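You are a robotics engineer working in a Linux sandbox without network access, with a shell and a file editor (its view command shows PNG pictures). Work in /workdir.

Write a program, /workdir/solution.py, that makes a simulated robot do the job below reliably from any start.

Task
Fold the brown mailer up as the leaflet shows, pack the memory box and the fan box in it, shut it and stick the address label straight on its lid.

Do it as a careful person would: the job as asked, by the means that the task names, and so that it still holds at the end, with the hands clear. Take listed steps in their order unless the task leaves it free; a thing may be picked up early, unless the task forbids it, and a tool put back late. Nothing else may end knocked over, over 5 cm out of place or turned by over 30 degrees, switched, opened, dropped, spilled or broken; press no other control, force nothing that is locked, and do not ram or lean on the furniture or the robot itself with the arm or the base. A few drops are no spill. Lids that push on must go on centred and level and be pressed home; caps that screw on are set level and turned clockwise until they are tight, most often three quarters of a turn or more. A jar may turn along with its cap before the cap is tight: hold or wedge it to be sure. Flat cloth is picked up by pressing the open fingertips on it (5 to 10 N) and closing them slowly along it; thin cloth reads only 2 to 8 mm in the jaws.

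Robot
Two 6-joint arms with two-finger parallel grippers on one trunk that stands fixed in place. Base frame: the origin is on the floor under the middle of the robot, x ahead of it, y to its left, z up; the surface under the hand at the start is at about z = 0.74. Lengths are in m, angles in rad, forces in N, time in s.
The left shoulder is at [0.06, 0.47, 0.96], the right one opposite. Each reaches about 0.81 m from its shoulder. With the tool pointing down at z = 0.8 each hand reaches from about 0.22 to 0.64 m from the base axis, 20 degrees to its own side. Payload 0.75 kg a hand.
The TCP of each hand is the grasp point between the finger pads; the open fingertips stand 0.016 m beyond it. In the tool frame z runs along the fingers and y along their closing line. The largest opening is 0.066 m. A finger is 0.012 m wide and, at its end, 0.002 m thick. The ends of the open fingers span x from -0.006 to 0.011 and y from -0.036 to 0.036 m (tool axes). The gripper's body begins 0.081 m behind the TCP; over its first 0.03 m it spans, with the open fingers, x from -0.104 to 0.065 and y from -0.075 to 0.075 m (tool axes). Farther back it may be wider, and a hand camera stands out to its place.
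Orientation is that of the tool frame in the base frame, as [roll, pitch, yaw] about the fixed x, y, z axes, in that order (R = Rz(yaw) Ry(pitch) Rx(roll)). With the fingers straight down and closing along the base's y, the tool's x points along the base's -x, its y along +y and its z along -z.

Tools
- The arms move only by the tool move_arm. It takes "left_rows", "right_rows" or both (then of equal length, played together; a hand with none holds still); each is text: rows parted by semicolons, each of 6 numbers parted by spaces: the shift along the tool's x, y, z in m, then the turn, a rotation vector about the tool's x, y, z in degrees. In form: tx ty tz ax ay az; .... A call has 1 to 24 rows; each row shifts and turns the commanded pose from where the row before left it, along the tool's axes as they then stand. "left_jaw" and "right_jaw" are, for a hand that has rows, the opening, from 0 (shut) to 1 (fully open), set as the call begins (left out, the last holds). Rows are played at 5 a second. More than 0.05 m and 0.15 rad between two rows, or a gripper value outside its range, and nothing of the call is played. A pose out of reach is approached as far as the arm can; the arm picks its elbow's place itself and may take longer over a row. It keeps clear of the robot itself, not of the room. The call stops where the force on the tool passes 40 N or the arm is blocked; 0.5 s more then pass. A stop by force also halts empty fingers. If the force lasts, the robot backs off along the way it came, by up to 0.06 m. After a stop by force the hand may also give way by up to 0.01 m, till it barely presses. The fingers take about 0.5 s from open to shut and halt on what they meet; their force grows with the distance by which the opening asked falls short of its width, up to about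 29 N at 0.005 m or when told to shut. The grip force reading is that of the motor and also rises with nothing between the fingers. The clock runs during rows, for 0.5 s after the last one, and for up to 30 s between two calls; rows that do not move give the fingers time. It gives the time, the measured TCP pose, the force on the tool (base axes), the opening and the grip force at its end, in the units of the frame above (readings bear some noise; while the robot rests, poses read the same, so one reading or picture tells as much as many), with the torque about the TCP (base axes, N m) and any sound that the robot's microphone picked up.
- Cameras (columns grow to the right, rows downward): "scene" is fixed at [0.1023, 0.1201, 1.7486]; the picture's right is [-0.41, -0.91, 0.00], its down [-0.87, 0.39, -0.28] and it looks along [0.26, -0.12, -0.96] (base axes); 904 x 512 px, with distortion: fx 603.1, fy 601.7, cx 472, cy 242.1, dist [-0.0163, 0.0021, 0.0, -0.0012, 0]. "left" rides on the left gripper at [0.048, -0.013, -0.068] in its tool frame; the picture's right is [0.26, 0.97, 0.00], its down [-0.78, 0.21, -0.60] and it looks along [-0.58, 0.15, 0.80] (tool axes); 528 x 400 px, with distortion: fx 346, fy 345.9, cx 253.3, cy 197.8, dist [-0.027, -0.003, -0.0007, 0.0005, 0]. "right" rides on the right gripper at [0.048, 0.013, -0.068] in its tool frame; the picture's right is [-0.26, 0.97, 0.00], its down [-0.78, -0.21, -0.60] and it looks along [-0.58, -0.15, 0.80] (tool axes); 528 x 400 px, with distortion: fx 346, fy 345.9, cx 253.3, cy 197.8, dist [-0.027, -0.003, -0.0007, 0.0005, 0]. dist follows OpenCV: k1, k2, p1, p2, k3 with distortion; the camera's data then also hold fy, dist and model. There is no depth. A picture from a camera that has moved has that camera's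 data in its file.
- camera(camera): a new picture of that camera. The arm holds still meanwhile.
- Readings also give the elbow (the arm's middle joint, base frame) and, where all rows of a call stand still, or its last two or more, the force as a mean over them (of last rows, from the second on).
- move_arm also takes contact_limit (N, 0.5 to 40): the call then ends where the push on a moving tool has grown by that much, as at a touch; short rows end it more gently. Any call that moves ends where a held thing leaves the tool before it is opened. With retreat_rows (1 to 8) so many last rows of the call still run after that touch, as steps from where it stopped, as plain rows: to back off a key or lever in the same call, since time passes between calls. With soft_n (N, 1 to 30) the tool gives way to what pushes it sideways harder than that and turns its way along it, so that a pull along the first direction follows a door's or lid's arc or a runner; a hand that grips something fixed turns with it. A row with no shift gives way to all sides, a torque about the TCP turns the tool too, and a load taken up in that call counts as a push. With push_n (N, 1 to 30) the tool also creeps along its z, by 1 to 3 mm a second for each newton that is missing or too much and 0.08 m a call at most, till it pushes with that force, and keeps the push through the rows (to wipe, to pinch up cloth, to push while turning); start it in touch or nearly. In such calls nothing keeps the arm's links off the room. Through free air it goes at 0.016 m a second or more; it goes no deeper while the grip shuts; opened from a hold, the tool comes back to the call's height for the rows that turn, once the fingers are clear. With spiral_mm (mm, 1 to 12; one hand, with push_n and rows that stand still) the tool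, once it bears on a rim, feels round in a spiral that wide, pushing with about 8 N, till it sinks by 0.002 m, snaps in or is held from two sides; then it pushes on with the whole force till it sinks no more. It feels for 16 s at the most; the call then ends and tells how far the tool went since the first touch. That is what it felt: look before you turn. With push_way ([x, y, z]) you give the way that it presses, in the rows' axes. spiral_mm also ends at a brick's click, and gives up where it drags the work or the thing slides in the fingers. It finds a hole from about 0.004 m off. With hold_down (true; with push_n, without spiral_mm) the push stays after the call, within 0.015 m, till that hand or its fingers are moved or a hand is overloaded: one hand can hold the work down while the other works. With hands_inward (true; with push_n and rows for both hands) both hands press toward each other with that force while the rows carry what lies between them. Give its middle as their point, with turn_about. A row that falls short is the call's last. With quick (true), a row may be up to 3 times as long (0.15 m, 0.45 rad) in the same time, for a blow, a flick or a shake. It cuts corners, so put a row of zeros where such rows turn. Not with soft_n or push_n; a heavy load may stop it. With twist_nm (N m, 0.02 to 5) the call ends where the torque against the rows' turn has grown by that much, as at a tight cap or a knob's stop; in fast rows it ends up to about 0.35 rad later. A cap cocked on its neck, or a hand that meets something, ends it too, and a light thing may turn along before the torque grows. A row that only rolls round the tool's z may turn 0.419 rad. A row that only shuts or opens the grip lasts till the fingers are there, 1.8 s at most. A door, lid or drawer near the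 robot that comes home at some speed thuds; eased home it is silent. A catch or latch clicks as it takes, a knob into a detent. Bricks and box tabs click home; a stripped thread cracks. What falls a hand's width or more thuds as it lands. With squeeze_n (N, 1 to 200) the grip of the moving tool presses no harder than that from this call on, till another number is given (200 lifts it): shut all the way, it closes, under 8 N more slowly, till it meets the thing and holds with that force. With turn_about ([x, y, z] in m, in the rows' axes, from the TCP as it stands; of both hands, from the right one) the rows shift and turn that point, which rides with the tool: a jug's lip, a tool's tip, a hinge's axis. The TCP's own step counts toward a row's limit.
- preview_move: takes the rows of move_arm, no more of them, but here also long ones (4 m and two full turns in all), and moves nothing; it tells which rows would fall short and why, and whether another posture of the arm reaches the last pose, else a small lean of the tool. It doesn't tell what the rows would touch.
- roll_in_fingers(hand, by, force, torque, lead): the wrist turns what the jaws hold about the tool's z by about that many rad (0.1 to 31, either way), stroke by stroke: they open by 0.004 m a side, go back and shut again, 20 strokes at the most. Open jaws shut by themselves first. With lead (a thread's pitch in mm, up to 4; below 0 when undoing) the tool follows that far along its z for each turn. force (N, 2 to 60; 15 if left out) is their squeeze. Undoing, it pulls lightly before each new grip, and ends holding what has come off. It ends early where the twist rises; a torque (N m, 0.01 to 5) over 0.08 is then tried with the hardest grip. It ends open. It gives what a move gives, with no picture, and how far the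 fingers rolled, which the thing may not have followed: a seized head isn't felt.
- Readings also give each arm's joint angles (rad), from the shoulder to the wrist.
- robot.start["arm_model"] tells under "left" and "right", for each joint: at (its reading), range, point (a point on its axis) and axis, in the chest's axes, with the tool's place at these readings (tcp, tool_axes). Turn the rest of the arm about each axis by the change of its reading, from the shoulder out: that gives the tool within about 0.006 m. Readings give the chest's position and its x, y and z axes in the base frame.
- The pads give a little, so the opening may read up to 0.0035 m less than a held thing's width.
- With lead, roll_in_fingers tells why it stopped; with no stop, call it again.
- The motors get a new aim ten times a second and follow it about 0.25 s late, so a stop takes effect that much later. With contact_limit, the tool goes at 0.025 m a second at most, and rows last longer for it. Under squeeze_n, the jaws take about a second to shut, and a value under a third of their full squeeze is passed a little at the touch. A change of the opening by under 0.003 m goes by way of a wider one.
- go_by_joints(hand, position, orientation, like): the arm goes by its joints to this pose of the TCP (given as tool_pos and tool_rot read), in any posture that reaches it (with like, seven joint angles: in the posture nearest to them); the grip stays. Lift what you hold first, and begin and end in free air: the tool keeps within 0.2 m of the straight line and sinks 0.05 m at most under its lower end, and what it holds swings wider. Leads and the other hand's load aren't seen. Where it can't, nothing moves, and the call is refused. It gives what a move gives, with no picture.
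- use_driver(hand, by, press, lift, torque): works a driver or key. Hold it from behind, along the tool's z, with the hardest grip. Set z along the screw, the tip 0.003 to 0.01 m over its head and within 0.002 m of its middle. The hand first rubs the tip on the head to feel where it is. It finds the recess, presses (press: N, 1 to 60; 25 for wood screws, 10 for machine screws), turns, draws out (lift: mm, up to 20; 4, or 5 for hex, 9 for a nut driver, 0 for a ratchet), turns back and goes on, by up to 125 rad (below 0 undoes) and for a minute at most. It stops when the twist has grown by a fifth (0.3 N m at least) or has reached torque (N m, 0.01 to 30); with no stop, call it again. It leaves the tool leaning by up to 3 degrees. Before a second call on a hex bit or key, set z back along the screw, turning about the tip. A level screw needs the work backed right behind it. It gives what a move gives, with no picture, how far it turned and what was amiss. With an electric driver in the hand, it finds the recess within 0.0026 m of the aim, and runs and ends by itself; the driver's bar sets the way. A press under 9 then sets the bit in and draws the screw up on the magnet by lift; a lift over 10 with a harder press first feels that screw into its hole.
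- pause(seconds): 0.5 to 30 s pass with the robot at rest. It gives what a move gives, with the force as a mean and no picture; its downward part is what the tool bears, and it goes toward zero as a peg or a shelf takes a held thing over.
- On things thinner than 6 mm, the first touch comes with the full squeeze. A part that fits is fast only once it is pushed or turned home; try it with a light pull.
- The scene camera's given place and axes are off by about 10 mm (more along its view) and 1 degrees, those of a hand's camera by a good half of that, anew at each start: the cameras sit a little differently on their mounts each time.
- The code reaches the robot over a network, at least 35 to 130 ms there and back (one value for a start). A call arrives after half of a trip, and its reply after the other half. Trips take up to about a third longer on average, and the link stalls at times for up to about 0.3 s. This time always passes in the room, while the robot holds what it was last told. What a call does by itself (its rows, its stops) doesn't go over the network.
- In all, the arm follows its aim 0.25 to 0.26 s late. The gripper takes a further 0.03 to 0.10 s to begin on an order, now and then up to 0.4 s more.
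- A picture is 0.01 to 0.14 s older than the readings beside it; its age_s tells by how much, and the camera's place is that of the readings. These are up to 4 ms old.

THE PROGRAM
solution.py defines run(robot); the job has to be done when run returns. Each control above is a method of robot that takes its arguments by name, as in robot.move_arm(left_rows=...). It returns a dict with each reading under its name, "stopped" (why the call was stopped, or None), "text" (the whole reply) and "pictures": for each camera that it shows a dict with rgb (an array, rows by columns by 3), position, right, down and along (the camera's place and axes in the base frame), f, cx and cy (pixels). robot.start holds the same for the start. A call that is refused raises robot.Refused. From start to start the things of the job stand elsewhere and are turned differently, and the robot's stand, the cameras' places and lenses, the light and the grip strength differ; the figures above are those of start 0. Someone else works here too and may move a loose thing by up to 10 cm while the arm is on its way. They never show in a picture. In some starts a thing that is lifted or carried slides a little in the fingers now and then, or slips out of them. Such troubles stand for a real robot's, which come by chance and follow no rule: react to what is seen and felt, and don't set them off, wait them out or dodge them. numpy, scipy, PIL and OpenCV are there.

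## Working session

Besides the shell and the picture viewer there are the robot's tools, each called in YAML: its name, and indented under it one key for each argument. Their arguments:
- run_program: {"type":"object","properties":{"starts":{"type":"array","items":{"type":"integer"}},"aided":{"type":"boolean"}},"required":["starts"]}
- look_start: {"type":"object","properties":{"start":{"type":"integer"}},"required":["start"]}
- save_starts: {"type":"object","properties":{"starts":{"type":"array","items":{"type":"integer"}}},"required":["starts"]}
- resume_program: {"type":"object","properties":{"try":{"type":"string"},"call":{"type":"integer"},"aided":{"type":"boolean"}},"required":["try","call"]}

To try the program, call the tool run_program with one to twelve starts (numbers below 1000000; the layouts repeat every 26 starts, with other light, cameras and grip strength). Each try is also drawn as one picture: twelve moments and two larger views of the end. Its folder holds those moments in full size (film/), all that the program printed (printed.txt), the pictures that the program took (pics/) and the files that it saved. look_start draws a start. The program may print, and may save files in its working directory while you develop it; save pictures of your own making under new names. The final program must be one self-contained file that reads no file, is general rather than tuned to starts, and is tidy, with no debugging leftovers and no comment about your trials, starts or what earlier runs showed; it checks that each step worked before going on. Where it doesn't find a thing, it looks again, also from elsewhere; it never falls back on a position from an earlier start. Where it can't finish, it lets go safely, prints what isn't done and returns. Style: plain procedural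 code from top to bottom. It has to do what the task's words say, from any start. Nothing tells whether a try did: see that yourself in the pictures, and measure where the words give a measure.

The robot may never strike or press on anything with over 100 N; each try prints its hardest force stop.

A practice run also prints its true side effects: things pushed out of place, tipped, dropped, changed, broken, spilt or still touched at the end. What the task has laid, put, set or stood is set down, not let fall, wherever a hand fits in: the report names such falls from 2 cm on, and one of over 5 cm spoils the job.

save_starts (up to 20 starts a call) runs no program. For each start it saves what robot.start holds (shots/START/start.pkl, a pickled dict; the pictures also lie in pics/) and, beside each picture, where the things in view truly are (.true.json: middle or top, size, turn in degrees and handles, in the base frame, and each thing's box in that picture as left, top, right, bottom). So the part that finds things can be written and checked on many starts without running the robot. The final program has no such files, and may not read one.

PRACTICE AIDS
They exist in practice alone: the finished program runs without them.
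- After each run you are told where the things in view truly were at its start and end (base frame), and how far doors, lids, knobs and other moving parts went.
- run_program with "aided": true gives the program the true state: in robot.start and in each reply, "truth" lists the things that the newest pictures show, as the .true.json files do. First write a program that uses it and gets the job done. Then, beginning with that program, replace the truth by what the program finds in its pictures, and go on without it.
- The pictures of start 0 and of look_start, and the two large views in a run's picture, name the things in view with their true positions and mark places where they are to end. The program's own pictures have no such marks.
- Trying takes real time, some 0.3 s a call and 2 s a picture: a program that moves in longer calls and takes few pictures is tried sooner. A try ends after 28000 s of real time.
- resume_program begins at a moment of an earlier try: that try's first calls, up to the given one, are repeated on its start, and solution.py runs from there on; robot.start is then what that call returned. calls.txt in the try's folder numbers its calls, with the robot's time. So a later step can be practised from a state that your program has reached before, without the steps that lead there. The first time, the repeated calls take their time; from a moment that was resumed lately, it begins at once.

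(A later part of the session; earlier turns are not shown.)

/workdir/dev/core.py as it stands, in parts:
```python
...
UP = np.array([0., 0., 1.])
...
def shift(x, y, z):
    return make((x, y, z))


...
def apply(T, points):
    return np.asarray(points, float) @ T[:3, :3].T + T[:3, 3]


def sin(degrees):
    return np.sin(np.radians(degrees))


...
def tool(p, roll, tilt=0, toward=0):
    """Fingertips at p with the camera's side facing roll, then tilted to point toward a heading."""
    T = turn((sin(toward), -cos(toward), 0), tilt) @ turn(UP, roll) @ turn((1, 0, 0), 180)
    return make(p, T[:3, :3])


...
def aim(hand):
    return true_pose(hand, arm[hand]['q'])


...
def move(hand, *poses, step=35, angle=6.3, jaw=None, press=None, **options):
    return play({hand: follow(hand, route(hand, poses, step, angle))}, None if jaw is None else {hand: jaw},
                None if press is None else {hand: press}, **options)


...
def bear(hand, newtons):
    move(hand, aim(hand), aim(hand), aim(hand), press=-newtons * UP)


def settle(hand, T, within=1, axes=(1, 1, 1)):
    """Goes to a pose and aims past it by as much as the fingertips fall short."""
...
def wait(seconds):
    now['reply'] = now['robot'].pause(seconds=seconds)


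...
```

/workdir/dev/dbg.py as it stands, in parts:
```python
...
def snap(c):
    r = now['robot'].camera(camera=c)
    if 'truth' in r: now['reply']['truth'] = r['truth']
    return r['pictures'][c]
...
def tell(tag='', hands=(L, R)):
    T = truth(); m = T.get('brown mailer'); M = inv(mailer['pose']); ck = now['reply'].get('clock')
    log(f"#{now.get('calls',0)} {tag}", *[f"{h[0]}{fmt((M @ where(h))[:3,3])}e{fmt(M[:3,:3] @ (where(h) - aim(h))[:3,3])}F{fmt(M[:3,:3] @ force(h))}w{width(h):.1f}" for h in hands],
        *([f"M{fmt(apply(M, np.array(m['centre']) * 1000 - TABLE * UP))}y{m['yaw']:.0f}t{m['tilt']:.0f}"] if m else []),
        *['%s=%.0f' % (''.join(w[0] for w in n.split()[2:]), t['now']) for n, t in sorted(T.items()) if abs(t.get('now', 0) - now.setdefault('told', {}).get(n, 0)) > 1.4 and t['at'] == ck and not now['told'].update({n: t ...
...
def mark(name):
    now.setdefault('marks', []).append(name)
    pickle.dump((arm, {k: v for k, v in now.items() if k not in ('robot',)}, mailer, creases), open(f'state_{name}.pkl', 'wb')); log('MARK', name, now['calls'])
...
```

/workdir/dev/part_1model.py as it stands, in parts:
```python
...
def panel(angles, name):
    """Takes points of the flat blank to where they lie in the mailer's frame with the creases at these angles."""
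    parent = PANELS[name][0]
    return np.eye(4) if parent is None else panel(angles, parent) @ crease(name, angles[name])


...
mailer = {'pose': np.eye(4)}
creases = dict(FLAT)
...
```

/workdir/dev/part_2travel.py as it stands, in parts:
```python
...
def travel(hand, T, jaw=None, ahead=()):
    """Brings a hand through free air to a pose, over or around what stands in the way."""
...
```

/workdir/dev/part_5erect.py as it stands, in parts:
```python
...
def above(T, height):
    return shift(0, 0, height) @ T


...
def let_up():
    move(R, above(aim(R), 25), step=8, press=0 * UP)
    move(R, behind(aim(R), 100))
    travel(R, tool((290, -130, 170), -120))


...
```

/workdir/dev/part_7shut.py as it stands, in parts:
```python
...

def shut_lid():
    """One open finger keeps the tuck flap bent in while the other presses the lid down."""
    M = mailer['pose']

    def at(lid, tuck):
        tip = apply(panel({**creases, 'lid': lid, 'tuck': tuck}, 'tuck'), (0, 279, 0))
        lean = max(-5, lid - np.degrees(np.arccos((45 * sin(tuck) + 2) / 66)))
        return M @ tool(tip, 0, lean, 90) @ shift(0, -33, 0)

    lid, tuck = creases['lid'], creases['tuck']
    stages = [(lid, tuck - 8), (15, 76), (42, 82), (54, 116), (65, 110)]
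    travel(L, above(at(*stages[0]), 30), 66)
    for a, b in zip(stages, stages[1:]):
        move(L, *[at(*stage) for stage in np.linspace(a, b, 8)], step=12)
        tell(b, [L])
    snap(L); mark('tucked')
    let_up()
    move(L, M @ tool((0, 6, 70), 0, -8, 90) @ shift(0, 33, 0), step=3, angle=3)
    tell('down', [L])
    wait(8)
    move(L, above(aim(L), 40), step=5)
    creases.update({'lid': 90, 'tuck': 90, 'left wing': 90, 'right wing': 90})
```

```bash
cd /workdir && cat dev/dbg.py dev/b dev/r dev/e16.py dev/e17.py dev/mock.py
```

```text
import pickle
np.set_printoptions(precision=1, suppress=True, linewidth=250)
PICS = []
def log(*a):
    with open('log.txt', 'a') as f: print(*a, file=f)
def truth():
    for t in now['reply'].get('truth') or []: now.setdefault('T', {})[t['name']] = dict(t, at=now['reply'].get('clock'))
    return now.get('T', {})
def true_mailer():
    m = truth()['brown mailer']
    return shift(m['centre'][0] * 1000, m['centre'][1] * 1000, 0) @ turn(UP, m['yaw'])
def snap(c):
    r = now['robot'].camera(camera=c)
    if 'truth' in r: now['reply']['truth'] = r['truth']
    return r['pictures'][c]
def fmt(v): return '(' + ','.join('%.0f' % a for a in v) + ')'
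def tell(tag='', hands=(L, R)):
    T = truth(); m = T.get('brown mailer'); M = inv(mailer['pose']); ck = now['reply'].get('clock')
    log(f"#{now.get('calls',0)} {tag}", *[f"{h[0]}{fmt((M @ where(h))[:3,3])}e{fmt(M[:3,:3] @ (where(h) - aim(h))[:3,3])}F{fmt(M[:3,:3] @ force(h))}w{width(h):.1f}" for h in hands],
        *([f"M{fmt(apply(M, np.array(m['centre']) * 1000 - TABLE * UP))}y{m['yaw']:.0f}t{m['tilt']:.0f}"] if m else []),
        *['%s=%.0f' % (''.join(w[0] for w in n.split()[2:]), t['now']) for n, t in sorted(T.items()) if abs(t.get('now', 0) - now.setdefault('told', {}).get(n, 0)) > 1.4 and t['at'] == ck and not now['told'].update({n: t['now']})])
def use_cal(s):
    for h in arm: arm[h]['errors'] = np.array(CALS[s, h]) * np.r_[[1] * 3, [.001] * 9, [1] * 3, .001, .001]
import copy, base64, zlib
class Counted:
    def __init__(self, robot): self.robot = robot; self.start = robot.start; self.Refused = robot.Refused
    def __getattr__(self, name):
        def call(**k):
            r = getattr(self.robot, name)(**k); now['calls'] = now.get('calls', 0) + 1; now['clock'] = r.get('clock', now.get('clock'))
            odd = {a: str(v)[:110] for a, v in r.items() if not a.startswith(('left_', 'right_', 'chest', 'stops so', 'stopped in')) and 'allow a turn' not in a and a not in ('text', 'clock', 'pictures', 'truth') and v}
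            if odd and name != 'camera': log('  !!', now['calls'], odd)
            return r
        return call
def todo(name): return name not in now.get('marks', [])
def mark(name):
    now.setdefault('marks', []).append(name)
    pickle.dump((arm, {k: v for k, v in now.items() if k not in ('robot',)}, mailer, creases), open(f'state_{name}.pkl', 'wb')); log('MARK', name, now['calls'])
def start(robot):
    begin(Counted(robot))
    if STATE:
        a, n, m, c = pickle.loads(zlib.decompress(base64.b64decode(STATE)))
        for h in arm: arm[h].update(a[h])
        now.update(n); mailer.update(m); creases.update(c)
def which():
    if 'start' not in now: now['start'] = {0.4342: 0, 0.3886: 1, 0.3945: 25}[min((0.4342, 0.3886, 0.3945), key=lambda x: abs(x - now['reply']['left_tool_pos'][0]))]
    return now['start']

def ang(n): return truth()['brown mailer ' + n]['now']
def dq(h): return fmt((read_joints(h) - arm[h]['q']) * 1000) + 'T' + fmt(np.array(now['reply'][h + '_wrist_torque']) * 100)

def tips(h):
    T = inv(mailer['pose']) @ where(h); return ' tips z %.1f %.1f' % tuple(apply(T, [(0, -width(h) / 2, 0), (0, width(h) / 2, 0)])[:, 2])

TRUE = {'front': 'front wall', 'back': 'back wall', 'tuck': 'tuck flap'}
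for s in SIDE: TRUE.update({s + ' outer': s + ' outer wall', s + ' inner': s + ' inner wall', s + ' top': s + ' wall top', s + ' wing': s + ' lid wing'})
def true_angles(): return {n: truth()['brown mailer ' + TRUE.get(n, n)]['now'] for n in PANELS if truth().get('brown mailer ' + TRUE.get(n, n), {}).get('at') == now['reply'].get('clock')}
def cheat():
    if MOCK: return
    snap('scene'); mailer['pose'] = true_mailer(); A = true_angles(); creases.update(A)
    if 'back' not in A and 'lid' in A:
        c = apply(inv(mailer['pose']), np.array(truth()['brown mailer lid']['centre']) * 1000 - TABLE * UP)
        creases['back'] = min(np.arange(0, 160, .5), key=lambda a: np.linalg.norm(apply(panel({**creases, 'back': a}, 'lid'), (0, 179.3, 1.5)) - c)); log('   back', creases['back'])
MOCK = False
_play = play
def play(joints, *a, **k):
    for h, Q in joints.items():
        for q in Q:
            if not allowed(q): log('NOT ALLOWED', h, true_pose(h, q)[:3, 3], np.degrees(q)); break
    return _play(joints, *a, **k)
_travel = travel
def travel(hand, T, *a, **k):
    try: return _travel(hand, T, *a, **k)
    except Failed:
        q0, q1 = arm[hand]['q'], posture(hand, T); log('NOWAY', np.degrees(q0).round(), np.degrees(q1).round(), [{n: round(float(v)) for n, v in clearances(hand, [q]).items() if v < 25} for q in (q0, q1)]); raise

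def back_angle():
    T = truth(); ck = now['reply'].get('clock'); A = {**creases, **true_angles()}
    if 'back' in true_angles(): return A['back']
    for n, c in (('lid', (0, 179.3)), ('tuck', (0, 264.5)), ('left wing', (-107, 179)), ('right wing', (107, 179))):
        t = T.get('brown mailer ' + TRUE.get(n, n), {})
        if t.get('at') == ck:
            p = apply(inv(true_mailer()), np.array(t['centre']) * 1000 - TABLE * UP)
            return min(np.arange(0, 170, .5), key=lambda a: np.linalg.norm(apply(panel({**A, 'back': a}, n), (*c, 1.5)) - p))
    return -1
obstacles['speaker'] = (np.array([(400, 630), (620, 630), (620, 850), (400, 850)]), 120)
_play2 = play
def play(joints, *a, **k):
    if MOCK:
        import inspect
        for h, Q in joints.items():
            import os
            if len(now.get('marks', [])) < int(os.environ.get('FROM', 99)): continue
            c = {n: round(float(v)) for n, v in clearances(h, Q[::-2], (a[0] or {}).get(h, width(h))).items() if v < (-1 if n == 'table' else 1 if n in PANELS else 5)}
            d = max(np.linalg.norm(apply(true_pose(h, q), (0, 0, -217)) - SHOULDER[h]) for q in Q)
            if d > 535: c['wrist'] = round(d)
            if min((Q - LOW).min(), (HIGH - Q).min()) < .12: c['limit'] = np.degrees(np.minimum(Q - LOW, HIGH - Q).min(0)).round()
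            if c: print(now['marks'][-1:], h[0], [f.function for f in inspect.stack()[1:6] if f.function not in ('move', 'run', '<module>')][-2:], c)
    return _play2(joints, *a, **k)
#!/bin/bash
# b <experiment> [run mark]: builds solution.py; run like 019_start1
cd /workdir; cat dev/core.py $(ls dev/part_*.py 2>/dev/null) dev/calvals.py dev/dbg.py dev/$1.py > solution.py
python3 - "$2" "$3" >> solution.py <<'P'
import sys,glob,base64,zlib,pickle,os
if sys.argv[1]:
    f=sorted(glob.glob(f'runs/{sys.argv[1]}*/state_{sys.argv[2]}.pkl'),key=len)[0]; b=open(f,'rb').read(); print('STATE =',base64.b64encode(zlib.compress(b)))
    ck=pickle.loads(b)[1]['clock']; rows=[l.split() for l in open(os.path.dirname(f)+'/calls.txt')]; rows=[r for r in rows if r[0].isdigit()]
    print(f,'counter',pickle.loads(b)[1]['calls'],'clock',ck,sorted(rows,key=lambda r:abs(float(r[1])-ck))[:2],file=sys.stderr)
else: print('STATE = None')
P
python3 -c "import ast;ast.parse(open('solution.py').read())"; date +%T
#!/bin/bash
# show the logs of the last run and make a montage of its pictures
cd /workdir; n=$(ls runs | tail -1 | cut -c1-3); for d in runs/${n}_*; do echo $d $(date +%T); cat $d/log.txt; done
python3 dev/mont.py /tmp/a.png ${1:-4} ${2:-0.7} $(ls runs/${n}_*/pics/*.png | grep -v '/000_' | grep -v scene) 2>/dev/null
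def run(robot):
    start(robot)
    if not STATE:
        use_cal(which()); snap('scene'); M = mailer['pose'] = true_mailer()
        travel(R, tool((290, -130, 170), -120))
        short = np.array([415, 300, 0]) - M[:3, 3]
        G = M @ tool((0, 40, 3), -90)
        travel(L, above(G, 20), 66); move(L, G, step=6); bear(L, 14); move(L, G, press=7 * unit(short) - 14 * UP); move(L, make(short) @ G, step=8); tell('dragged', [L]); bear(L, 0); move(L, above(aim(L), 40))
        mailer['pose'] = make(short) @ M; cheat()
        start_flap('front', (-35, -124.5), 68, 180, 55); creases['front'] = 24; cheat(); assert creases['front'] > 12
        crease_front(spot(410, 350, -90)); cheat(); tell('front', [L]); mark('front')
    if todo('started'):
        start_flap('left inner', (-234, 0), 67, -90, 55); creases['left inner'] = 24; cheat(); assert slope('left inner') > 12
        start_back(spot(380, 350, -90)); cheat(); tell('back', [L]); mark('started')
    if todo('back'):
        crease_back(); cheat(); tell('back', [L]); assert creases['back'] > 70; let_up(); mark('back')
    if todo('bear'):
        hold_down((203, -5, 6)); tell('back %.0f' % back_angle())
        push_round('left back ear', 149); cheat(); tell('ear', [L]); mark('bear')
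    if todo('p2'):
        let_up(); move_tray(spot(415, 285, -116)); cheat(); hold_down((203, -5, 6)); tell('p2'); mark('p2')
    if todo('fear'):
        push_round('left front ear', 149); cheat(); tell('ear', [L]); mark('fear')
    if todo('walls'):
        assert creases['left front ear'] > 70
        right_walls(L); cheat(); tell('walls', [L]); mark('walls')
    if todo('raised'):
        raise_side(L); cheat(); tell('raised'); mark('raised')
    if todo('left'):
        roll_side(L); snap(L); cheat(); tell('end'); mark('left')
    if todo('turned'):
        let_up(); carry_by_wall(L, spot(440, 350, -150), spot(440, 350, -210), spot(385, 270, 68)); cheat(); hold_down((-80, -5, 74), 50); tell('turned'); mark('turned')
    if todo('rbear'):
        push_round('right back ear', 149); cheat(); tell('ear', [L]); mark('rbear')
    if todo('rfear'):
        push_round('right front ear', 149); cheat(); tell('ear', [L]); mark('rfear')
    if todo('rstart'):
        let_up(); tip_over(spot(400, 280, 105)); cheat(); hold_down((-80, -5, 74), 50); tell('start'); mark('rstart')
    if todo('right'):
        roll_side(R); cheat(); tell('end'); mark('right')
    if todo('rwing'):
        push_round('right wing', 152); cheat(); tell('wing'); mark('rwing')
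    if todo('p5'):
        let_up(); move_tray(spot(390, 340, 110), spot(390, 340, 215), spot(380, 260, -100), roll=0); cheat(); tell('p5'); mark('p5')
    if todo('lwing'):
        hold_down((80, -5, 74), 30); tell("held"); push_round('left wing', 152); cheat(); tell('wing'); mark('lwing')
    if todo('tuck'):
        crease_tuck(); cheat(); tell('tuck'); mark('tuck')
    if todo('shut'):
        move(R, above(aim(R), 15), press=0 * UP); hold_down((87, -12, 75), 30); shut_lid(); snap(L); cheat(); tell('shut'); mark('shut')
def run(robot):
    start(robot); M = mailer['pose']
    snap(R); snap('scene'); now['told'] = {}; tell('now')
    move(R, above(aim(R), 25), step=8, press=0 * UP); move(R, behind(aim(R), 60)); snap(R); tell('free')
# dry run: an ideal robot without a world
import sys, pickle, json, runpy, os, numpy as np
from scipy.spatial.transform import Rotation as Rot
s = int(sys.argv[1]) if len(sys.argv) > 1 else 0
G = runpy.run_path('/workdir/solution.py')
class Robot:
    class Refused(Exception): pass
    def __init__(self):
        self.start = pickle.load(open(f'/workdir/shots/{s}/start.pkl', 'rb'))
        T = {}
        for c in ['scene', 'left', 'right']:
            for t in json.load(open(f'/workdir/shots/{s}/pics/000_{c}.true.json'))['things']: T[t['name']] = t
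        self.start['truth'] = list(T.values()); self.r = {k: v for k, v in self.start.items() if k != 'arm_model'}; self.n = 0
    def move_arm(self, **k):
        r = self.r = dict(self.r)
        for h in ('left', 'right'):
            if h + '_rows' not in k: continue
            T = G['make'](np.array(r[h + '_tool_pos']) * 1000 - [0, 0, 740], Rot.from_euler('xyz', r[h + '_tool_rot']).as_matrix()); q = np.delete(r[h + '_joint angles'], 2)
            rows = k[h + '_rows'].split(';')
            for row in rows:
                v = np.array(row.split(), float); assert np.linalg.norm(v[:3]) < .05 and np.linalg.norm(v[3:]) < 8.59, v
                T = T @ G['make'](v[:3] * 1000, G['spin'](np.radians(v[3:]))); q0 = q; q = G['backward'](h, T, q)
                if abs(q - q0).max() > .45: print('JUMP', h, np.degrees(q0).round(), np.degrees(q).round())
            r[h + '_tool_pos'] = list((T[:3, 3] + [0, 0, 740]) / 1000); r[h + '_tool_rot'] = list(Rot.from_matrix(T[:3, :3]).as_euler('xyz')); r[h + '_joint angles'] = list(np.insert(q, 2, 0))
            if h + '_jaw' in k: r[h + '_width'] = k[h + '_jaw'] * .066
        r['clock'] += .5 + .2 * len(rows)
        return r
    def go_by_joints(self, hand, position, orientation, like):
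        r = self.r = dict(self.r); r[hand + '_tool_pos'] = position; r[hand + '_tool_rot'] = orientation; r[hand + '_joint angles'] = like; return r
    def pause(self, seconds): self.r['clock'] += seconds; return self.r
    def camera(self, camera): self.n += 1; return dict(pictures={camera: self.start['pictures'][camera]})
os.chdir('/tmp'); open('log.txt', 'w')
r = Robot(); G['run'].__globals__['MOCK'] = True
try: G['run'](r); print('mock ok', round(r.r['clock']), 's', r.n, 'pictures')
except Exception as e:
    import traceback; print(''.join(traceback.format_exc().splitlines(True)[3:])[-300:]); print(open('log.txt').read()[-330:]); sys.exit(1)
```

resume_program:
  try: "043_start0"
  call: 256
  aided: true

```text
start 0: the program ran to its end; ended at 592 s after 5 calls; force stops 0; side effects: mailer lid is still touched; mailer flap is still touched; picture: runs/044_start0/film.png
truly, at the start (base frame, m): brown mailer middle [0.372, 0.244, 0.741], turned -90.0 degrees; memory box middle [0.349, -0.075, 0.748], turned 179.0 degrees; brown mailer inside top [0.376, 0.244, 0.743], turned -90.0 degrees; fan box middle [0.486, -0.017, 0.751], turned 91.0 degrees; address label middle [0.357, -0.228, 0.815], turned -115.0 degrees; brown mailer back wall middle [0.463, 0.244, 0.741], turned to -0.0 degrees (shut 90.0, open 0.0); brown mailer right back ear middle [0.462, 0.129, 0.741], turned to 0.0 degrees (shut 90.0, open 0.0); brown mailer lid middle [0.552, 0.244, 0.741], turned to -0.0 degrees (shut 90.0, open 0.0); brown mailer left back ear middle [0.461, 0.359, 0.741], turned to 0.0 degrees (shut 90.0, open 0.0); brown mailer right outer wall middle [0.373, 0.116, 0.741], turned to -0.0 degrees (shut 90.0, open 0.0); brown mailer right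 inner wall middle [0.373, 0.042, 0.741], turned to 0.0 degrees (shut 90.0, open 0.0); brown mailer left outer wall middle [0.372, 0.371, 0.741], turned to -0.0 degrees (shut 90.0, open 0.0); brown mailer front wall middle [0.282, 0.243, 0.741], turned to 0.0 degrees (shut 90.0, open 0.0); label feeder middle [0.381, -0.24, 0.777], turned -115.0 degrees; brown mailer right lid wing middle [0.552, 0.137, 0.741], turned to 0.0 degrees (shut 90.0, open 0.0); brown mailer left lid wing middle [0.551, 0.351, 0.741], turned to 0.0 degrees (shut 90.0, open 0.0)
truly, at the end (base frame, m): brown mailer middle [0.356, 0.264, 0.741], turned -92.0 degrees; memory box middle [0.349, -0.075, 0.748], turned 179.0 degrees; fan box middle [0.486, -0.017, 0.751], turned 91.0 degrees; address label middle [0.357, -0.228, 0.815], turned -115.0 degrees; brown mailer lid middle [0.391, 0.263, 0.861], turned to 20.7 degrees (shut 90.0, open 0.0); brown mailer tuck flap middle [0.341, 0.265, 0.905], turned to 79.5 degrees (shut 90.0, open 0.0); brown mailer left lid wing middle [0.37, 0.347, 0.851], turned to 87.3 degrees (shut 90.0, open 0.0); brown mailer right lid wing middle [0.366, 0.178, 0.851], turned to 81.5 degrees (shut 90.0, open 0.0); brown mailer back wall middle [0.412, 0.263, 0.776], turned to 91.1 degrees (shut 90.0, open 0.0); brown mailer right wall top middle [0.354, 0.174, 0.809], turned to 94.3 degrees (shut 90.0, open 0.0); brown mailer left wall top middle [0.359, 0.354, 0.81], turned to 78.0 degrees (shut 90.0, open 0.0); brown mailer front wall middle [0.297, 0.266, 0.775], turned to 85.6 degrees (shut 90.0, open 0.0); brown mailer left inner wall middle [0.359, 0.351, 0.777], turned to 101.3 degrees (shut 90.0, open 0.0); brown mailer left outer wall middle [0.359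, 0.358, 0.776], turned to 89.7 degrees (shut 90.0, open 0.0); brown mailer left back ear middle [0.389, 0.354, 0.774], turned to 89.5 degrees (shut 90.0, open 0.0); brown mailer right outer wall middle [0.354, 0.171, 0.776], turned to 89.6 degrees (shut 90.0, open 0.0)
truly, parts that move: brown mailer back wall turns from 90 (shut) to 0 (open) degrees: -0 at the start, -0 to 91.1 on the way, 91.1 at the end; brown mailer right back ear turns from 90 (shut) to 0 (open) degrees: 0 at the start, 0 to 90 on the way, 89.5 at the end; brown mailer lid turns from 90 (shut) to 0 (open) degrees: -0 at the start, -1.3 to 36.9 on the way, 20.7 at the end; brown mailer left back ear turns from 90 (shut) to 0 (open) degrees: 0 at the start, 0 to 89.5 on the way, 89.5 at the end; brown mailer right outer wall turns from 90 (shut) to 0 (open) degrees: -0 at the start, -0 to 90.4 on the way, 89.6 at the end; brown mailer right inner wall turns from 90 (shut) to 0 (open) degrees: 0 at the start, 0 to 94.5 on the way, 85.1 at the end; brown mailer left outer wall turns from 90 (shut) to 0 (open) degrees: -0 at the start, -0 to 89.7 on the way, 89.7 at the end; brown mailer front wall turns from 90 (shut) to 0 (open) degrees: 0 at the start, 0 to 85.6 on the way, 85.6 at the end
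```

View /workdir/runs/043_start0/pics/317_left.png

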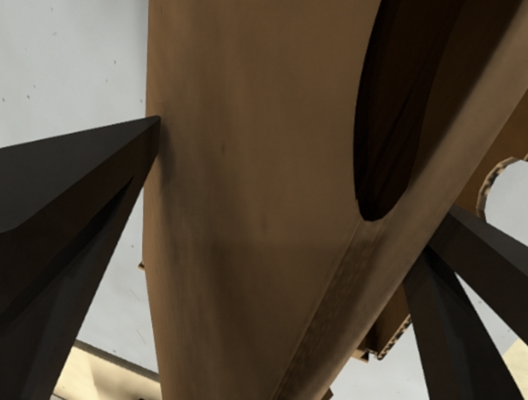

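```bash
cd /workdir && dev/r 2 1.0; cat runs/043_start0/log.txt; ls runs/044_start0/pics runs/044_start0/film; tail -15 runs/043_start0/calls.txt | cut -c1-150
```

```text
runs/044_start0 19:52:56
#268 now l(-4,-5,90)e(-4,12,10)F(-1,9,4)w66.1 r(88,-15,74)e(1,-3,-1)F(-3,-0,19)w30.1 M(-1,-7,1)y-95t0 bw=91 fw=86 liw=101 llw=88 lwt=78 l=37 rbe=90 rfe=90 riw=86 rlw=88 row=90 rwt=94 tf=118
#271 free l(-1,-11,88)e(-1,6,9)F(0,2,4)w66.2 r(142,-28,121)e(0,-2,-1)F(-9,1,-5)w30.2 M(7,-26,1)y-92t0 lbe=90 low=90 l=21 rlw=82 tf=80
#262 (15, 76) l(-2,16,176)e(-2,3,4)F(2,8,1)w65.8 M(1,0,2)y-99t0 l=12 riw=91 rlw=85 rwt=88 tf=77
#263 (42, 82) l(-2,-21,129)e(-2,3,6)F(1,7,2)w66.1 M(1,0,2)y-99t0 l=36 rlw=88 tf=86
#264 (54, 116) l(-1,-1,98)e(-1,9,7)F(-2,-2,9)w66.1 M(1,0,1)y-99t0 tf=123
#265 (65, 110) l(-4,-5,90)e(-4,12,10)F(-1,9,4)w66.1 M(-1,-7,1)y-95t0 riw=86 rwt=94 tf=118
MARK tucked 266
#270 down l(-5,-7,93)e(-5,19,19)F(-5,-3,21)w66.1 M(8,-31,2)y-92t0 l=-1 rlw=81 tf=91
#274 shut l(-10,31,114)e(-4,2,-0)F(-1,-0,-5)w65.5 r(400,6,176)e(1,1,6)F(-1,1,-3)w30.2 M(0,0,6)y-96t5 l=4 tf=65
MARK shut 274
runs/044_start0/film:
00_569s.png
01_569s.png
02_569s.png
03_590s.png
04_590s.png
05_590s.png
06_590s.png
07_590s.png
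08_590s.png
09_592s.png
10_592s.png
11_592s.png

runs/044_start0/pics:
318_right.json
318_right.png
319_scene.json
319_scene.png
322_right.json
322_right.png
251 579.5 s move_arm
252 580.7 s move_arm
253 583.2 s move_arm
254 585.4 s move_arm
255 587.5 s move_arm
256 589.7 s move_arm
257 589.7 s camera
258 591.3 s move_arm
259 592.8 s move_arm
260 595.2 s move_arm
261 597.6 s move_arm
262 606.1 s pause
263 608.3 s move_arm
264 608.3 s camera
265 608.4 s camera
```

View /tmp/a.png

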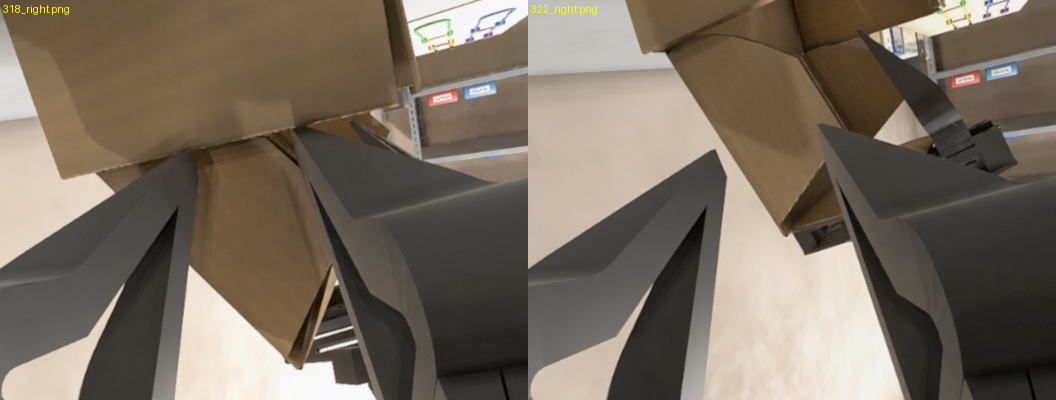

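```bash
cd /workdir
python3 - <<'E'
import re
s=open('dev/part_7shut.py').read()
a=s.index('def shut_lid')
s=s[:a]+'''def shut_lid():
    """One open finger keeps the tuck flap bent in while the other presses the lid down."""
    M = mailer['pose']

    def at(lid, tuck):
        tip = apply(panel({**creases, 'lid': lid, 'tuck': tuck}, 'tuck'), (15, 275, 0))
        lean = max(-5, lid - np.degrees(np.arccos((41 * sin(tuck) + 2) / 47)))
        return M @ tool(tip, 0, lean, 90) @ shift(0, -23.5, 0)

    lid, tuck = creases['lid'], creases['tuck']
    stages = [(lid, tuck - 8), (15, 62), (42, 70), (53, 85), (56, 116), (68, 110)]
    travel(L, above(at(*stages[0]), 30), 47)
    for a, b in zip(stages, stages[1:]):
        move(L, *[at(*stage) for stage in np.linspace(a, b, 8)], step=12)
        tell(b, [L])
        settle(L, at(*b), 2)
        tell(b, [L])
    snap(L); snap(R); mark('tucked')
    move(L, M @ tool((15, -22, 70), 0, -8, 90) @ shift(0, 23.5, 0), step=3, angle=3)
    tell('down', [L])
    bear(L, 8)
    tell('down', [L])
    wait(8)
    let_up()
    move(L, above(aim(L), 40), step=5, press=0 * UP)
    creases.update({'lid': 90, 'tuck': 90, 'left wing': 90, 'right wing': 90})
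'''
open('dev/part_7shut.py','w').write(s)
E
dev/b e16 && FROM=17 python3 dev/mock.py 0; dev/b e16 042 tuck
```

```text
19:53:43
['lwing'] l ['grip', 'crease_tuck'] {'tuck': 0}
['lwing'] l ['crease_tuck'] {'tuck': 0}
['tuck'] r ['hold_down'] {'right outer': 1, 'right top': 1}
['tuck'] r ['bear', 'hold_down'] {'right outer': 1, 'right top': 1}
['tuck'] l ['shut_lid'] {'tuck': 0}
['tuck'] l ['shut_lid'] {'limit': array([124.,  62.,  36.,  88.,  93., -32.])}
/solution.py", line 937, in play
    return _play2(joints, *a, **k)
  File "/workdir/solution.py", line 908, in play
    return _play(joints, *a, **k)
  File "/workdir/solution.py", line 255, in play
    raise Failed('the %s arm does not reach' % hand)
<run_path>.Failed: the left arm does not reach

-33,127)e(3,2,6)F(-0,-0,0)w47.0 M(17,-5,1)y-90t0
#234 (53, 85) l(13,-36,118)e(1,2,2)F(-0,-0,0)w47.0 M(17,-5,1)y-90t0
#235 (56, 116) l(17,-10,108)e(2,6,6)F(-0,-0,0)w47.0 M(17,-5,1)y-90t0
#239 (56, 116) l(14,-19,103)e(1,3,6)F(-0,-0,0)w47.0 M(17,-5,1)y-90t0
NOT ALLOWED left [353.7 249.4  92.2] [ 47.3   5.8 137.  -64.9  23.4 182.5]

19:53:53runs/042_start0/state_tuck.pkl counter 255 clock 569.6 [['246', '569.6', 's', 'move_arm'], ['247', '569.6', 's', 'camera']]
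```

```bash
cd /workdir && python3 - <<'E'
s=open('dev/part_7shut.py').read()
s=s.replace("tool(tip, 0, lean, 90) @ shift(0, -23.5, 0)","tool(tip, 180, lean, 90) @ shift(0, 23.5, 0)").replace("tool((15, -22, 70), 0, -8, 90) @ shift(0, 23.5, 0)","tool((15, -22, 70), 180, -8, 90) @ shift(0, -23.5, 0)")
open('dev/part_7shut.py','w').write(s)
E
dev/b e16 && FROM=18 python3 dev/mock.py 0; dev/b e16 042 tuck
```

```text
19:54:49
['tuck'] r ['hold_down'] {'right outer': 1, 'right top': 1}
['tuck'] r ['bear', 'hold_down'] {'right outer': 1, 'right top': 1}
['tuck'] l ['shut_lid'] {'arm': -1, 'tuck': 0}
['tuck'] l ['settle', 'shut_lid'] {'arm': -1}
['tuck'] l ['settle', 'shut_lid'] {'arm': -2}
['tuck'] l ['settle', 'shut_lid'] {'arm': -4}
['tuck'] l ['settle', 'shut_lid'] {'arm': -2}
['tuck'] l ['shut_lid'] {'arm': -6}
['tuck'] l ['settle', 'shut_lid'] {'arm': -5}
['tuck'] l ['settle', 'shut_lid'] {'arm': -6}
['tuck'] l ['settle', 'shut_lid'] {'arm': -5}
['tuck'] l ['settle', 'shut_lid'] {'arm': -5}
['tuck'] l ['shut_lid'] {'arm': -27}
['tuck'] l ['settle', 'shut_lid'] {'arm': -27}
['tuck'] l ['settle', 'shut_lid'] {'arm': -24}
['tuck'] l ['settle', 'shut_lid'] {'arm': -23}
['tuck'] l ['settle', 'shut_lid'] {'arm': -24}
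['tuck'] l ['shut_lid'] {'arm': -27}
['tuck'] l ['settle', 'shut_lid'] {'arm': 0}
['tuck'] l ['settle', 'shut_lid'] {'arm': 1}
['tucked'] l ['shut_lid'] {'arm': -25, 'tuck': 1}
['tucked'] l ['bear', 'shut_lid'] {'arm': -25, 'tuck': 1}
['tucked'] r ['let_up', 'shut_lid'] {'arm': -17}
['tucked'] r ['let_up', 'shut_lid'] {'arm': 3}
['tucked'] l ['shut_lid'] {'tuck': 0}
mock ok 566 s 5 pictures
19:55:00runs/042_start0/state_tuck.pkl counter 255 clock 569.6 [['246', '569.6', 's', 'move_arm'], ['247', '569.6', 's', 'camera']]
```

```bash
cd /workdir && sed -i 's/(15, 275, 0)/(-25, 275, 0)/; s/tool((15, -22, 70)/tool((-25, -22, 70)/' dev/part_7shut.py
dev/b e16 && FROM=18 python3 dev/mock.py 0 | tail -12; dev/b e16 042 tuck
```

```text
19:59:53
['tuck'] r ['hold_down'] {'right outer': 1, 'right top': 1}
['tuck'] r ['bear', 'hold_down'] {'right outer': 1, 'right top': 1}
['tuck'] l ['settle', 'shut_lid'] {'tuck': 1}
['tuck'] l ['shut_lid'] {'tuck': 0}
['tucked'] l ['shut_lid'] {'tuck': 1}
['tucked'] l ['bear', 'shut_lid'] {'tuck': 1}
['tucked'] l ['shut_lid'] {'tuck': 0}
mock ok 567 s 5 pictures
20:00:01runs/042_start0/state_tuck.pkl counter 255 clock 569.6 [['246', '569.6', 's', 'move_arm'], ['247', '569.6', 's', 'camera']]
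```

```bash
cd /workdir && ls runs | tail -2 && grep -c STATE solution.py && grep -n "(-25, 275, 0)" solution.py && tail -c 200 solution.py
```

```text
043_start0
044_start0
4
817:        tip = apply(panel({**creases, 'lid': lid, 'tuck': tuck}, 'tuck'), (-25, 275, 0))
pylecyk9O8n+3NjYt6XEDRn0fK4R8I+EcSDl0ej09S04GRqsaQwqm65RATcW+stsDO+eHuERvqSnkoDxtoe9xQs5gW6ovC+hDiHlL+1PVGkSTJKKmRK9al6xb2gRqIYiN9HQsp0lC31Qm9qRfWeEpqaynWpY+pLuzDd72wflJSu0UxTandijY0hIMByfg/wunBIQ=='
```

resume_program:
  try: "042_start0"
  call: 246
  aided: true

```text
start 0: the program ran to its end; ended at 625 s after 35 calls; force stops 0; side effects: mailer flap is still touched; picture: runs/045_start0/film.png
truly, at the start (base frame, m): brown mailer middle [0.372, 0.244, 0.741], turned -90.0 degrees; memory box middle [0.349, -0.075, 0.748], turned 179.0 degrees; brown mailer inside top [0.376, 0.244, 0.743], turned -90.0 degrees; fan box middle [0.486, -0.017, 0.751], turned 91.0 degrees; address label middle [0.357, -0.228, 0.815], turned -115.0 degrees; brown mailer back wall middle [0.463, 0.244, 0.741], turned to -0.0 degrees (shut 90.0, open 0.0); brown mailer right back ear middle [0.462, 0.129, 0.741], turned to 0.0 degrees (shut 90.0, open 0.0); brown mailer lid middle [0.552, 0.244, 0.741], turned to -0.0 degrees (shut 90.0, open 0.0); brown mailer left back ear middle [0.461, 0.359, 0.741], turned to 0.0 degrees (shut 90.0, open 0.0); brown mailer right outer wall middle [0.373, 0.116, 0.741], turned to -0.0 degrees (shut 90.0, open 0.0); brown mailer right inner wall middle [0.373, 0.042, 0.741], turned to 0.0 degrees (shut 90.0, open 0.0); brown mailer left outer wall middle [0.372, 0.371, 0.741], turned to -0.0 degrees (shut 90.0, open 0.0); brown mailer front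 wall middle [0.282, 0.243, 0.741], turned to 0.0 degrees (shut 90.0, open 0.0); label feeder middle [0.381, -0.24, 0.777], turned -115.0 degrees; brown mailer right lid wing middle [0.552, 0.137, 0.741], turned to 0.0 degrees (shut 90.0, open 0.0); brown mailer left lid wing middle [0.551, 0.351, 0.741], turned to 0.0 degrees (shut 90.0, open 0.0)
truly, at the end (base frame, m): brown mailer middle [0.389, 0.261, 0.752], turned -100.0 degrees; memory box middle [0.349, -0.075, 0.748], turned 179.0 degrees; brown mailer inside top [0.393, 0.26, 0.753], turned -100.0 degrees; fan box middle [0.486, -0.017, 0.751], turned 91.0 degrees; address label middle [0.357, -0.228, 0.815], turned -115.0 degrees; brown mailer front wall middle [0.338, 0.27, 0.797], turned to 84.6 degrees (shut 90.0, open 0.0); brown mailer tuck flap middle [0.427, 0.254, 0.917], turned to 83.8 degrees (shut 90.0, open 0.0); brown mailer left inner wall middle [0.411, 0.345, 0.788], turned to 101.1 degrees (shut 90.0, open 0.0); brown mailer lid middle [0.461, 0.248, 0.861], turned to 21.1 degrees (shut 90.0, open 0.0); brown mailer right front ear middle [0.347, 0.177, 0.793], turned to 89.5 degrees (shut 90.0, open 0.0); brown mailer right wall top middle [0.386, 0.17, 0.819], turned to 85.1 degrees (shut 90.0, open 0.0); brown mailer right lid wing middle [0.421, 0.17, 0.86], turned to 86.8 degrees (shut 90.0, open 0.0); brown mailer right inner wall middle [0.381, 0.175, 0.787], turned to 94.3 degrees (shut 90.0, open 0.0); brown mailer back wall middle [0.454, 0.249, 0.774], turned to 83.5 degrees (shut 90.0, open 0.0); brown mailer right outer wall middle [0.379, 0.168, 0.786], turned to 89.6 degrees (shut 90.0, open 0.0); brown mailer right back ear middle [0.414, 0.165, 0.78], turned to 89.5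 degrees (shut 90.0, open 0.0)
truly, parts that move: brown mailer back wall turns from 90 (shut) to 0 (open) degrees: -0 at the start, -0 to 91 on the way, 83.5 at the end; brown mailer right back ear turns from 90 (shut) to 0 (open) degrees: 0 at the start, 0 to 90.4 on the way, 89.5 at the end; brown mailer lid turns from 90 (shut) to 0 (open) degrees: -0 at the start, -1.3 to 50.5 on the way, 21.1 at the end; brown mailer left back ear turns from 90 (shut) to 0 (open) degrees: 0 at the start, 0 to 0 on the way, 0 at the end; brown mailer right outer wall turns from 90 (shut) to 0 (open) degrees: -0 at the start, -0 to 90.4 on the way, 89.6 at the end; brown mailer right inner wall turns from 90 (shut) to 0 (open) degrees: 0 at the start, 0 to 94.5 on the way, 94.3 at the end; brown mailer left outer wall turns from 90 (shut) to 0 (open) degrees: -0 at the start, -0 to 89.7 on the way, 89.6 at the end; brown mailer front wall turns from 90 (shut) to 0 (open) degrees: 0 at the start, 0 to 85.6 on the way, 84.6 at the end
```

```bash
cd /workdir && dev/r 3 0.8
```

```text
runs/045_start0 20:13:39
#262 (15, 62) l(-27,12,186)e(-2,3,3)F(2,9,1)w46.8 M(2,1,2)y-99t0 l=10 rlw=84 tf=69
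#264 (15, 62) l(-27,9,183)e(-4,2,3)F(1,8,2)w46.8 M(2,1,2)y-99t0 tf=72
#265 (42, 70) l(-27,-32,150)e(-2,2,10)F(-2,-4,11)w46.4 M(2,1,1)y-99t0 l=42 rlw=88 tf=77
#269 (42, 70) l(-26,-32,142)e(-6,1,10)F(-10,-19,22)w45.5 M(3,5,1)y-100t0 l=50 rbe=90 tf=84
#270 (53, 85) l(-26,-29,133)e(-1,11,17)F(-3,-8,26)w47.7 M(3,6,1)y-100t0 tf=95
#274 (53, 85) l(-25,-46,113)e(-1,-1,1)F(-1,-6,1)w46.6 M(3,6,1)y-100t0 l=47 tf=102
#275 (56, 116) l(-26,-21,98)e(-1,-0,0)F(-2,-8,1)w46.6 M(3,6,1)y-100t0 l=30 tf=134
#276 (56, 116) l(-26,-21,98)e(-1,-0,0)F(-1,-7,2)w46.6 M(3,6,1)y-100t0
#277 (68, 110) l(-28,-29,82)e(-3,1,-0)F(-0,1,2)w47.0 M(3,6,1)y-100t0
#279 (68, 110) l(-27,-30,82)e(-4,1,-1)F(-1,1,1)w47.0 M(3,6,1)y-100t0
MARK tucked 281
#282 down l(-25,-45,75)e(-0,0,2)F(-1,-6,3)w47.0 M(3,5,1)y-100t0
#283 down l(-25,-45,70)e(-0,0,-4)F(2,-1,6)w47.0 M(3,5,1)y-100t0
#290 shut l(-31,-52,115)e(-3,0,1)F(-0,-1,-4)w47.0 r(401,-31,170)e(-1,-1,0)F(-0,-1,-4)w29.8 M(-0,0,12)y-100t11 bw=84 l=21 tf=84
MARK shut 290
```

View /tmp/a.png

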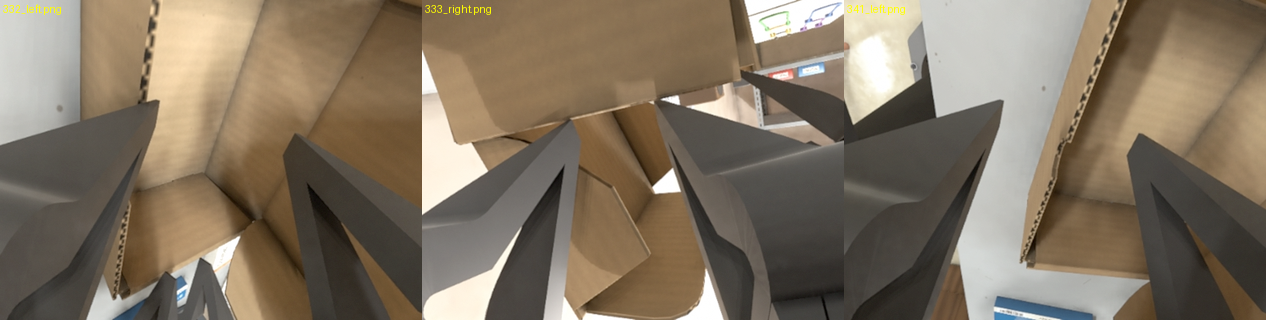

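```bash
cd /workdir
python3 - <<'E'
s=open('dev/part_7shut.py').read()
a=s.index('    def at(lid, tuck):'); b=s.index("    snap(L); snap(R)")
s=s[:a]+'''    def at(lid, tuck, gap):
        tip = apply(panel({**creases, 'lid': lid, 'tuck': tuck}, 'tuck'), (-25, 275, 0))
        lean = max(-5, lid - np.degrees(np.arccos((41 * sin(tuck) + 2) / gap)))
        return M @ tool(tip, 180, lean, 90) @ shift(0, gap / 2, 0)

    lid, tuck = creases['lid'], creases['tuck']
    stages = [(lid, tuck - 8, 66), (15, 72, 66), (42, 74, 66), (50, 76, 59), (54, 92, 53), (56, 116, 46), (68, 110, 46)]
    travel(L, above(at(*stages[0]), 30), 66)
    for a, b in zip(stages, stages[1:]):
        move(L, *[at(*stage) for stage in np.linspace(a, b, 6)], step=12, jaw=b[2])
        tell(b, [L])
        if b[0] > 45:
            settle(L, at(*b), 3)
            tell(b, [L])
'''+s[b:]
open('dev/part_7shut.py','w').write(s)
E
dev/b e16 && FROM=18 python3 dev/mock.py 0 | tail -5; dev/b e16 042 tuck
```

```text
20:13:58
['tuck'] l ['shut_lid'] {'lid': 1, 'tuck': 1}
['tucked'] l ['shut_lid'] {'tuck': 1}
['tucked'] l ['bear', 'shut_lid'] {'tuck': 1}
['tucked'] l ['shut_lid'] {'tuck': 0}
mock ok 563 s 5 pictures
20:14:07runs/042_start0/state_tuck.pkl counter 255 clock 569.6 [['246', '569.6', 's', 'move_arm'], ['247', '569.6', 's', 'camera']]
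```

resume_program:
  try: "042_start0"
  call: 246
  aided: true

```text
start 0: the program ran to its end; ended at 633 s after 40 calls; force stops 1, the hardest at 40 N; side effects: mailer lid is still touched; mailer flap is still touched; picture: runs/046_start0/film.png
truly, at the start (base frame, m): brown mailer middle [0.372, 0.244, 0.741], turned -90.0 degrees; memory box middle [0.349, -0.075, 0.748], turned 179.0 degrees; brown mailer inside top [0.376, 0.244, 0.743], turned -90.0 degrees; fan box middle [0.486, -0.017, 0.751], turned 91.0 degrees; address label middle [0.357, -0.228, 0.815], turned -115.0 degrees; brown mailer back wall middle [0.463, 0.244, 0.741], turned to -0.0 degrees (shut 90.0, open 0.0); brown mailer right back ear middle [0.462, 0.129, 0.741], turned to 0.0 degrees (shut 90.0, open 0.0); brown mailer lid middle [0.552, 0.244, 0.741], turned to -0.0 degrees (shut 90.0, open 0.0); brown mailer left back ear middle [0.461, 0.359, 0.741], turned to 0.0 degrees (shut 90.0, open 0.0); brown mailer right outer wall middle [0.373, 0.116, 0.741], turned to -0.0 degrees (shut 90.0, open 0.0); brown mailer right inner wall middle [0.373, 0.042, 0.741], turned to 0.0 degrees (shut 90.0, open 0.0); brown mailer left outer wall middle [0.372, 0.371, 0.741], turned to -0.0 degrees (shut 90.0, open 0.0); brown mailer front wall middle [0.282, 0.243, 0.741], turned to 0.0 degrees (shut 90.0, open 0.0); label feeder middle [0.381, -0.24, 0.777], turned -115.0 degrees; brown mailer right lid wing middle [0.552, 0.137, 0.741], turned to 0.0 degrees (shut 90.0, open 0.0); brown mailer left lid wing middle [0.551, 0.351, 0.741], turned to 0.0 degrees (shut 90.0, open 0.0)
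truly, at the end (base frame, m): brown mailer middle [0.336, 0.267, 0.795], turned -98.0 degrees; memory box middle [0.349, -0.075, 0.748], turned 179.0 degrees; brown mailer inside top [0.34, 0.266, 0.797], turned -98.0 degrees; fan box middle [0.486, -0.017, 0.751], turned 91.0 degrees; address label middle [0.357, -0.228, 0.815], turned -115.0 degrees; brown mailer lid middle [0.366, 0.269, 0.917], turned to 17.2 degrees (shut 90.0, open 0.0); brown mailer left lid wing middle [0.355, 0.354, 0.903], turned to 87.1 degrees (shut 90.0, open 0.0); brown mailer tuck flap middle [0.319, 0.278, 0.953], turned to 96.0 degrees (shut 90.0, open 0.0); brown mailer back wall middle [0.389, 0.261, 0.833], turned to 91.1 degrees (shut 90.0, open 0.0); brown mailer front wall middle [0.276, 0.277, 0.824], turned to 85.5 degrees (shut 90.0, open 0.0); brown mailer right lid wing middle [0.331, 0.19, 0.912], turned to 86.9 degrees (shut 90.0, open 0.0); brown mailer right wall top middle [0.319, 0.182, 0.867], turned to 93.8 degrees (shut 90.0, open 0.0); brown mailer right inner wall middle [0.322, 0.183, 0.834], turned to 85.6 degrees (shut 90.0, open 0.0); brown mailer right back ear middle [0.352, 0.175, 0.834], turned to 89.5 degrees (shut 90.0, open 0.0); brown mailer right outer wall middle [0.321, 0.176, 0.834], turned to 89.6 degrees (shut 90.0, open 0.0); label feeder middle [0.381, -0.24, 0.777], turned -115.0 degrees
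truly, parts that move: brown mailer back wall turns from 90 (shut) to 0 (open) degrees: -0 at the start, -0 to 91.1 on the way, 91.1 at the end; brown mailer right back ear turns from 90 (shut) to 0 (open) degrees: 0 at the start, 0 to 90 on the way, 89.5 at the end; brown mailer lid turns from 90 (shut) to 0 (open) degrees: -0 at the start, -1.3 to 38.1 on the way, 17.2 at the end; brown mailer left back ear turns from 90 (shut) to 0 (open) degrees: 0 at the start, 0 to 0 on the way, 0 at the end; brown mailer right outer wall turns from 90 (shut) to 0 (open) degrees: -0 at the start, -0 to 90.4 on the way, 89.6 at the end; brown mailer right inner wall turns from 90 (shut) to 0 (open) degrees: 0 at the start, 0 to 94.5 on the way, 85.6 at the end; brown mailer left outer wall turns from 90 (shut) to 0 (open) degrees: -0 at the start, -0 to 89.7 on the way, 89.7 at the end; brown mailer front wall turns from 90 (shut) to 0 (open) degrees: 0 at the start, 0 to 85.6 on the way, 85.5 at the end
```

```bash
cd /workdir && dev/r 3 0.8
```

```text
runs/046_start0 20:24:55
#262 (15, 72, 66) l(-27,20,179)e(-2,2,4)F(1,9,1)w65.8 M(1,0,2)y-99t0 l=12 riw=91 rlw=85 rwt=88 tf=73
#263 (42, 74, 66) l(-26,-18,136)e(-1,5,6)F(1,4,4)w66.2 M(1,0,1)y-99t0 l=32 rlw=87 tf=85
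#264 (50, 76, 59) l(-27,-24,125)e(-2,9,8)F(1,8,6)w59.6 M(1,-3,1)y-97t0 l=37 riw=87 rwt=92 tf=96
#268 (50, 76, 59) l(-27,-25,124)e(-4,20,18)F(-2,11,16)w60.3 M(1,-4,1)y-97t0 riw=86 rwt=95 tf=98
  !! 269 {'stopped': 'stopped in row 4 (left hand): the held thing left the tool; the commanded pose is now the measured one'}
#269 (54, 92, 53) l(-28,-25,126)e(0,0,0)F(-1,-4,0)w54.0 M(-1,-7,1)y-95t0 tf=103
#273 (54, 92, 53) l(-25,-25,118)e(0,20,23)F(-2,9,13)w53.6 M(1,-7,1)y-95t0 rlw=88 tf=112
  !! 274 {'stopped': 'stopped in row 3 (left hand): the held thing left the tool; the commanded pose is now the measured one'}
#274 (56, 116, 46) l(-25,-23,119)e(0,0,0)F(2,5,1)w49.1 M(1,-10,1)y-93t0 tf=119
  !! 276 {'stopped': 'stopped in row 1 (left hand): the held thing left the tool; the commanded pose is now the measured one'}
#278 (56, 116, 46) l(-23,-17,108)e(4,7,9)F(3,3,-0)w49.1 M(-0,-15,1)y-93t0 l=35 tf=133
#279 (68, 110, 46) l(-24,-21,94)e(1,10,11)F(-2,3,9)w46.8 M(-1,-31,2)y-87t0
#283 (68, 110, 46) l(-22,-23,95)e(8,22,24)F(1,10,18)w47.8 M(-2,-31,3)y-87t1 tf=131
MARK tucked 285
  !! 286 {'stopped': 'stopped in row 13 (left hand): the held thing left the tool; the commanded pose is now the measured one'}
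#286 down l(-28,-29,85)e(0,0,0)F(2,6,-0)w47.2 M(2,-50,2)y-84t0 l=22 tf=134
#287 down l(-28,-33,85)e(-1,-3,-1)F(1,4,2)w45.3 M(1,-57,3)y-88t1 l=21 tf=130
  !! 289 {'stopped': 'stopped in row 5 (right hand): the force on the tool passed its limit at 40 N (the readings are from after the'}
  !! 290 {'stopped': 'stopped in row 3 (left hand): the held thing left the tool; the commanded pose is now the measured one'}
#295 shut l(-36,24,137)e(-1,5,12)F(0,-1,-6)w47.8 r(397,11,170)e(-3,1,-0)F(-8,3,-2)w30.2 M(-0,0,55)y-98t5 l=17 tf=96
MARK shut 295
```

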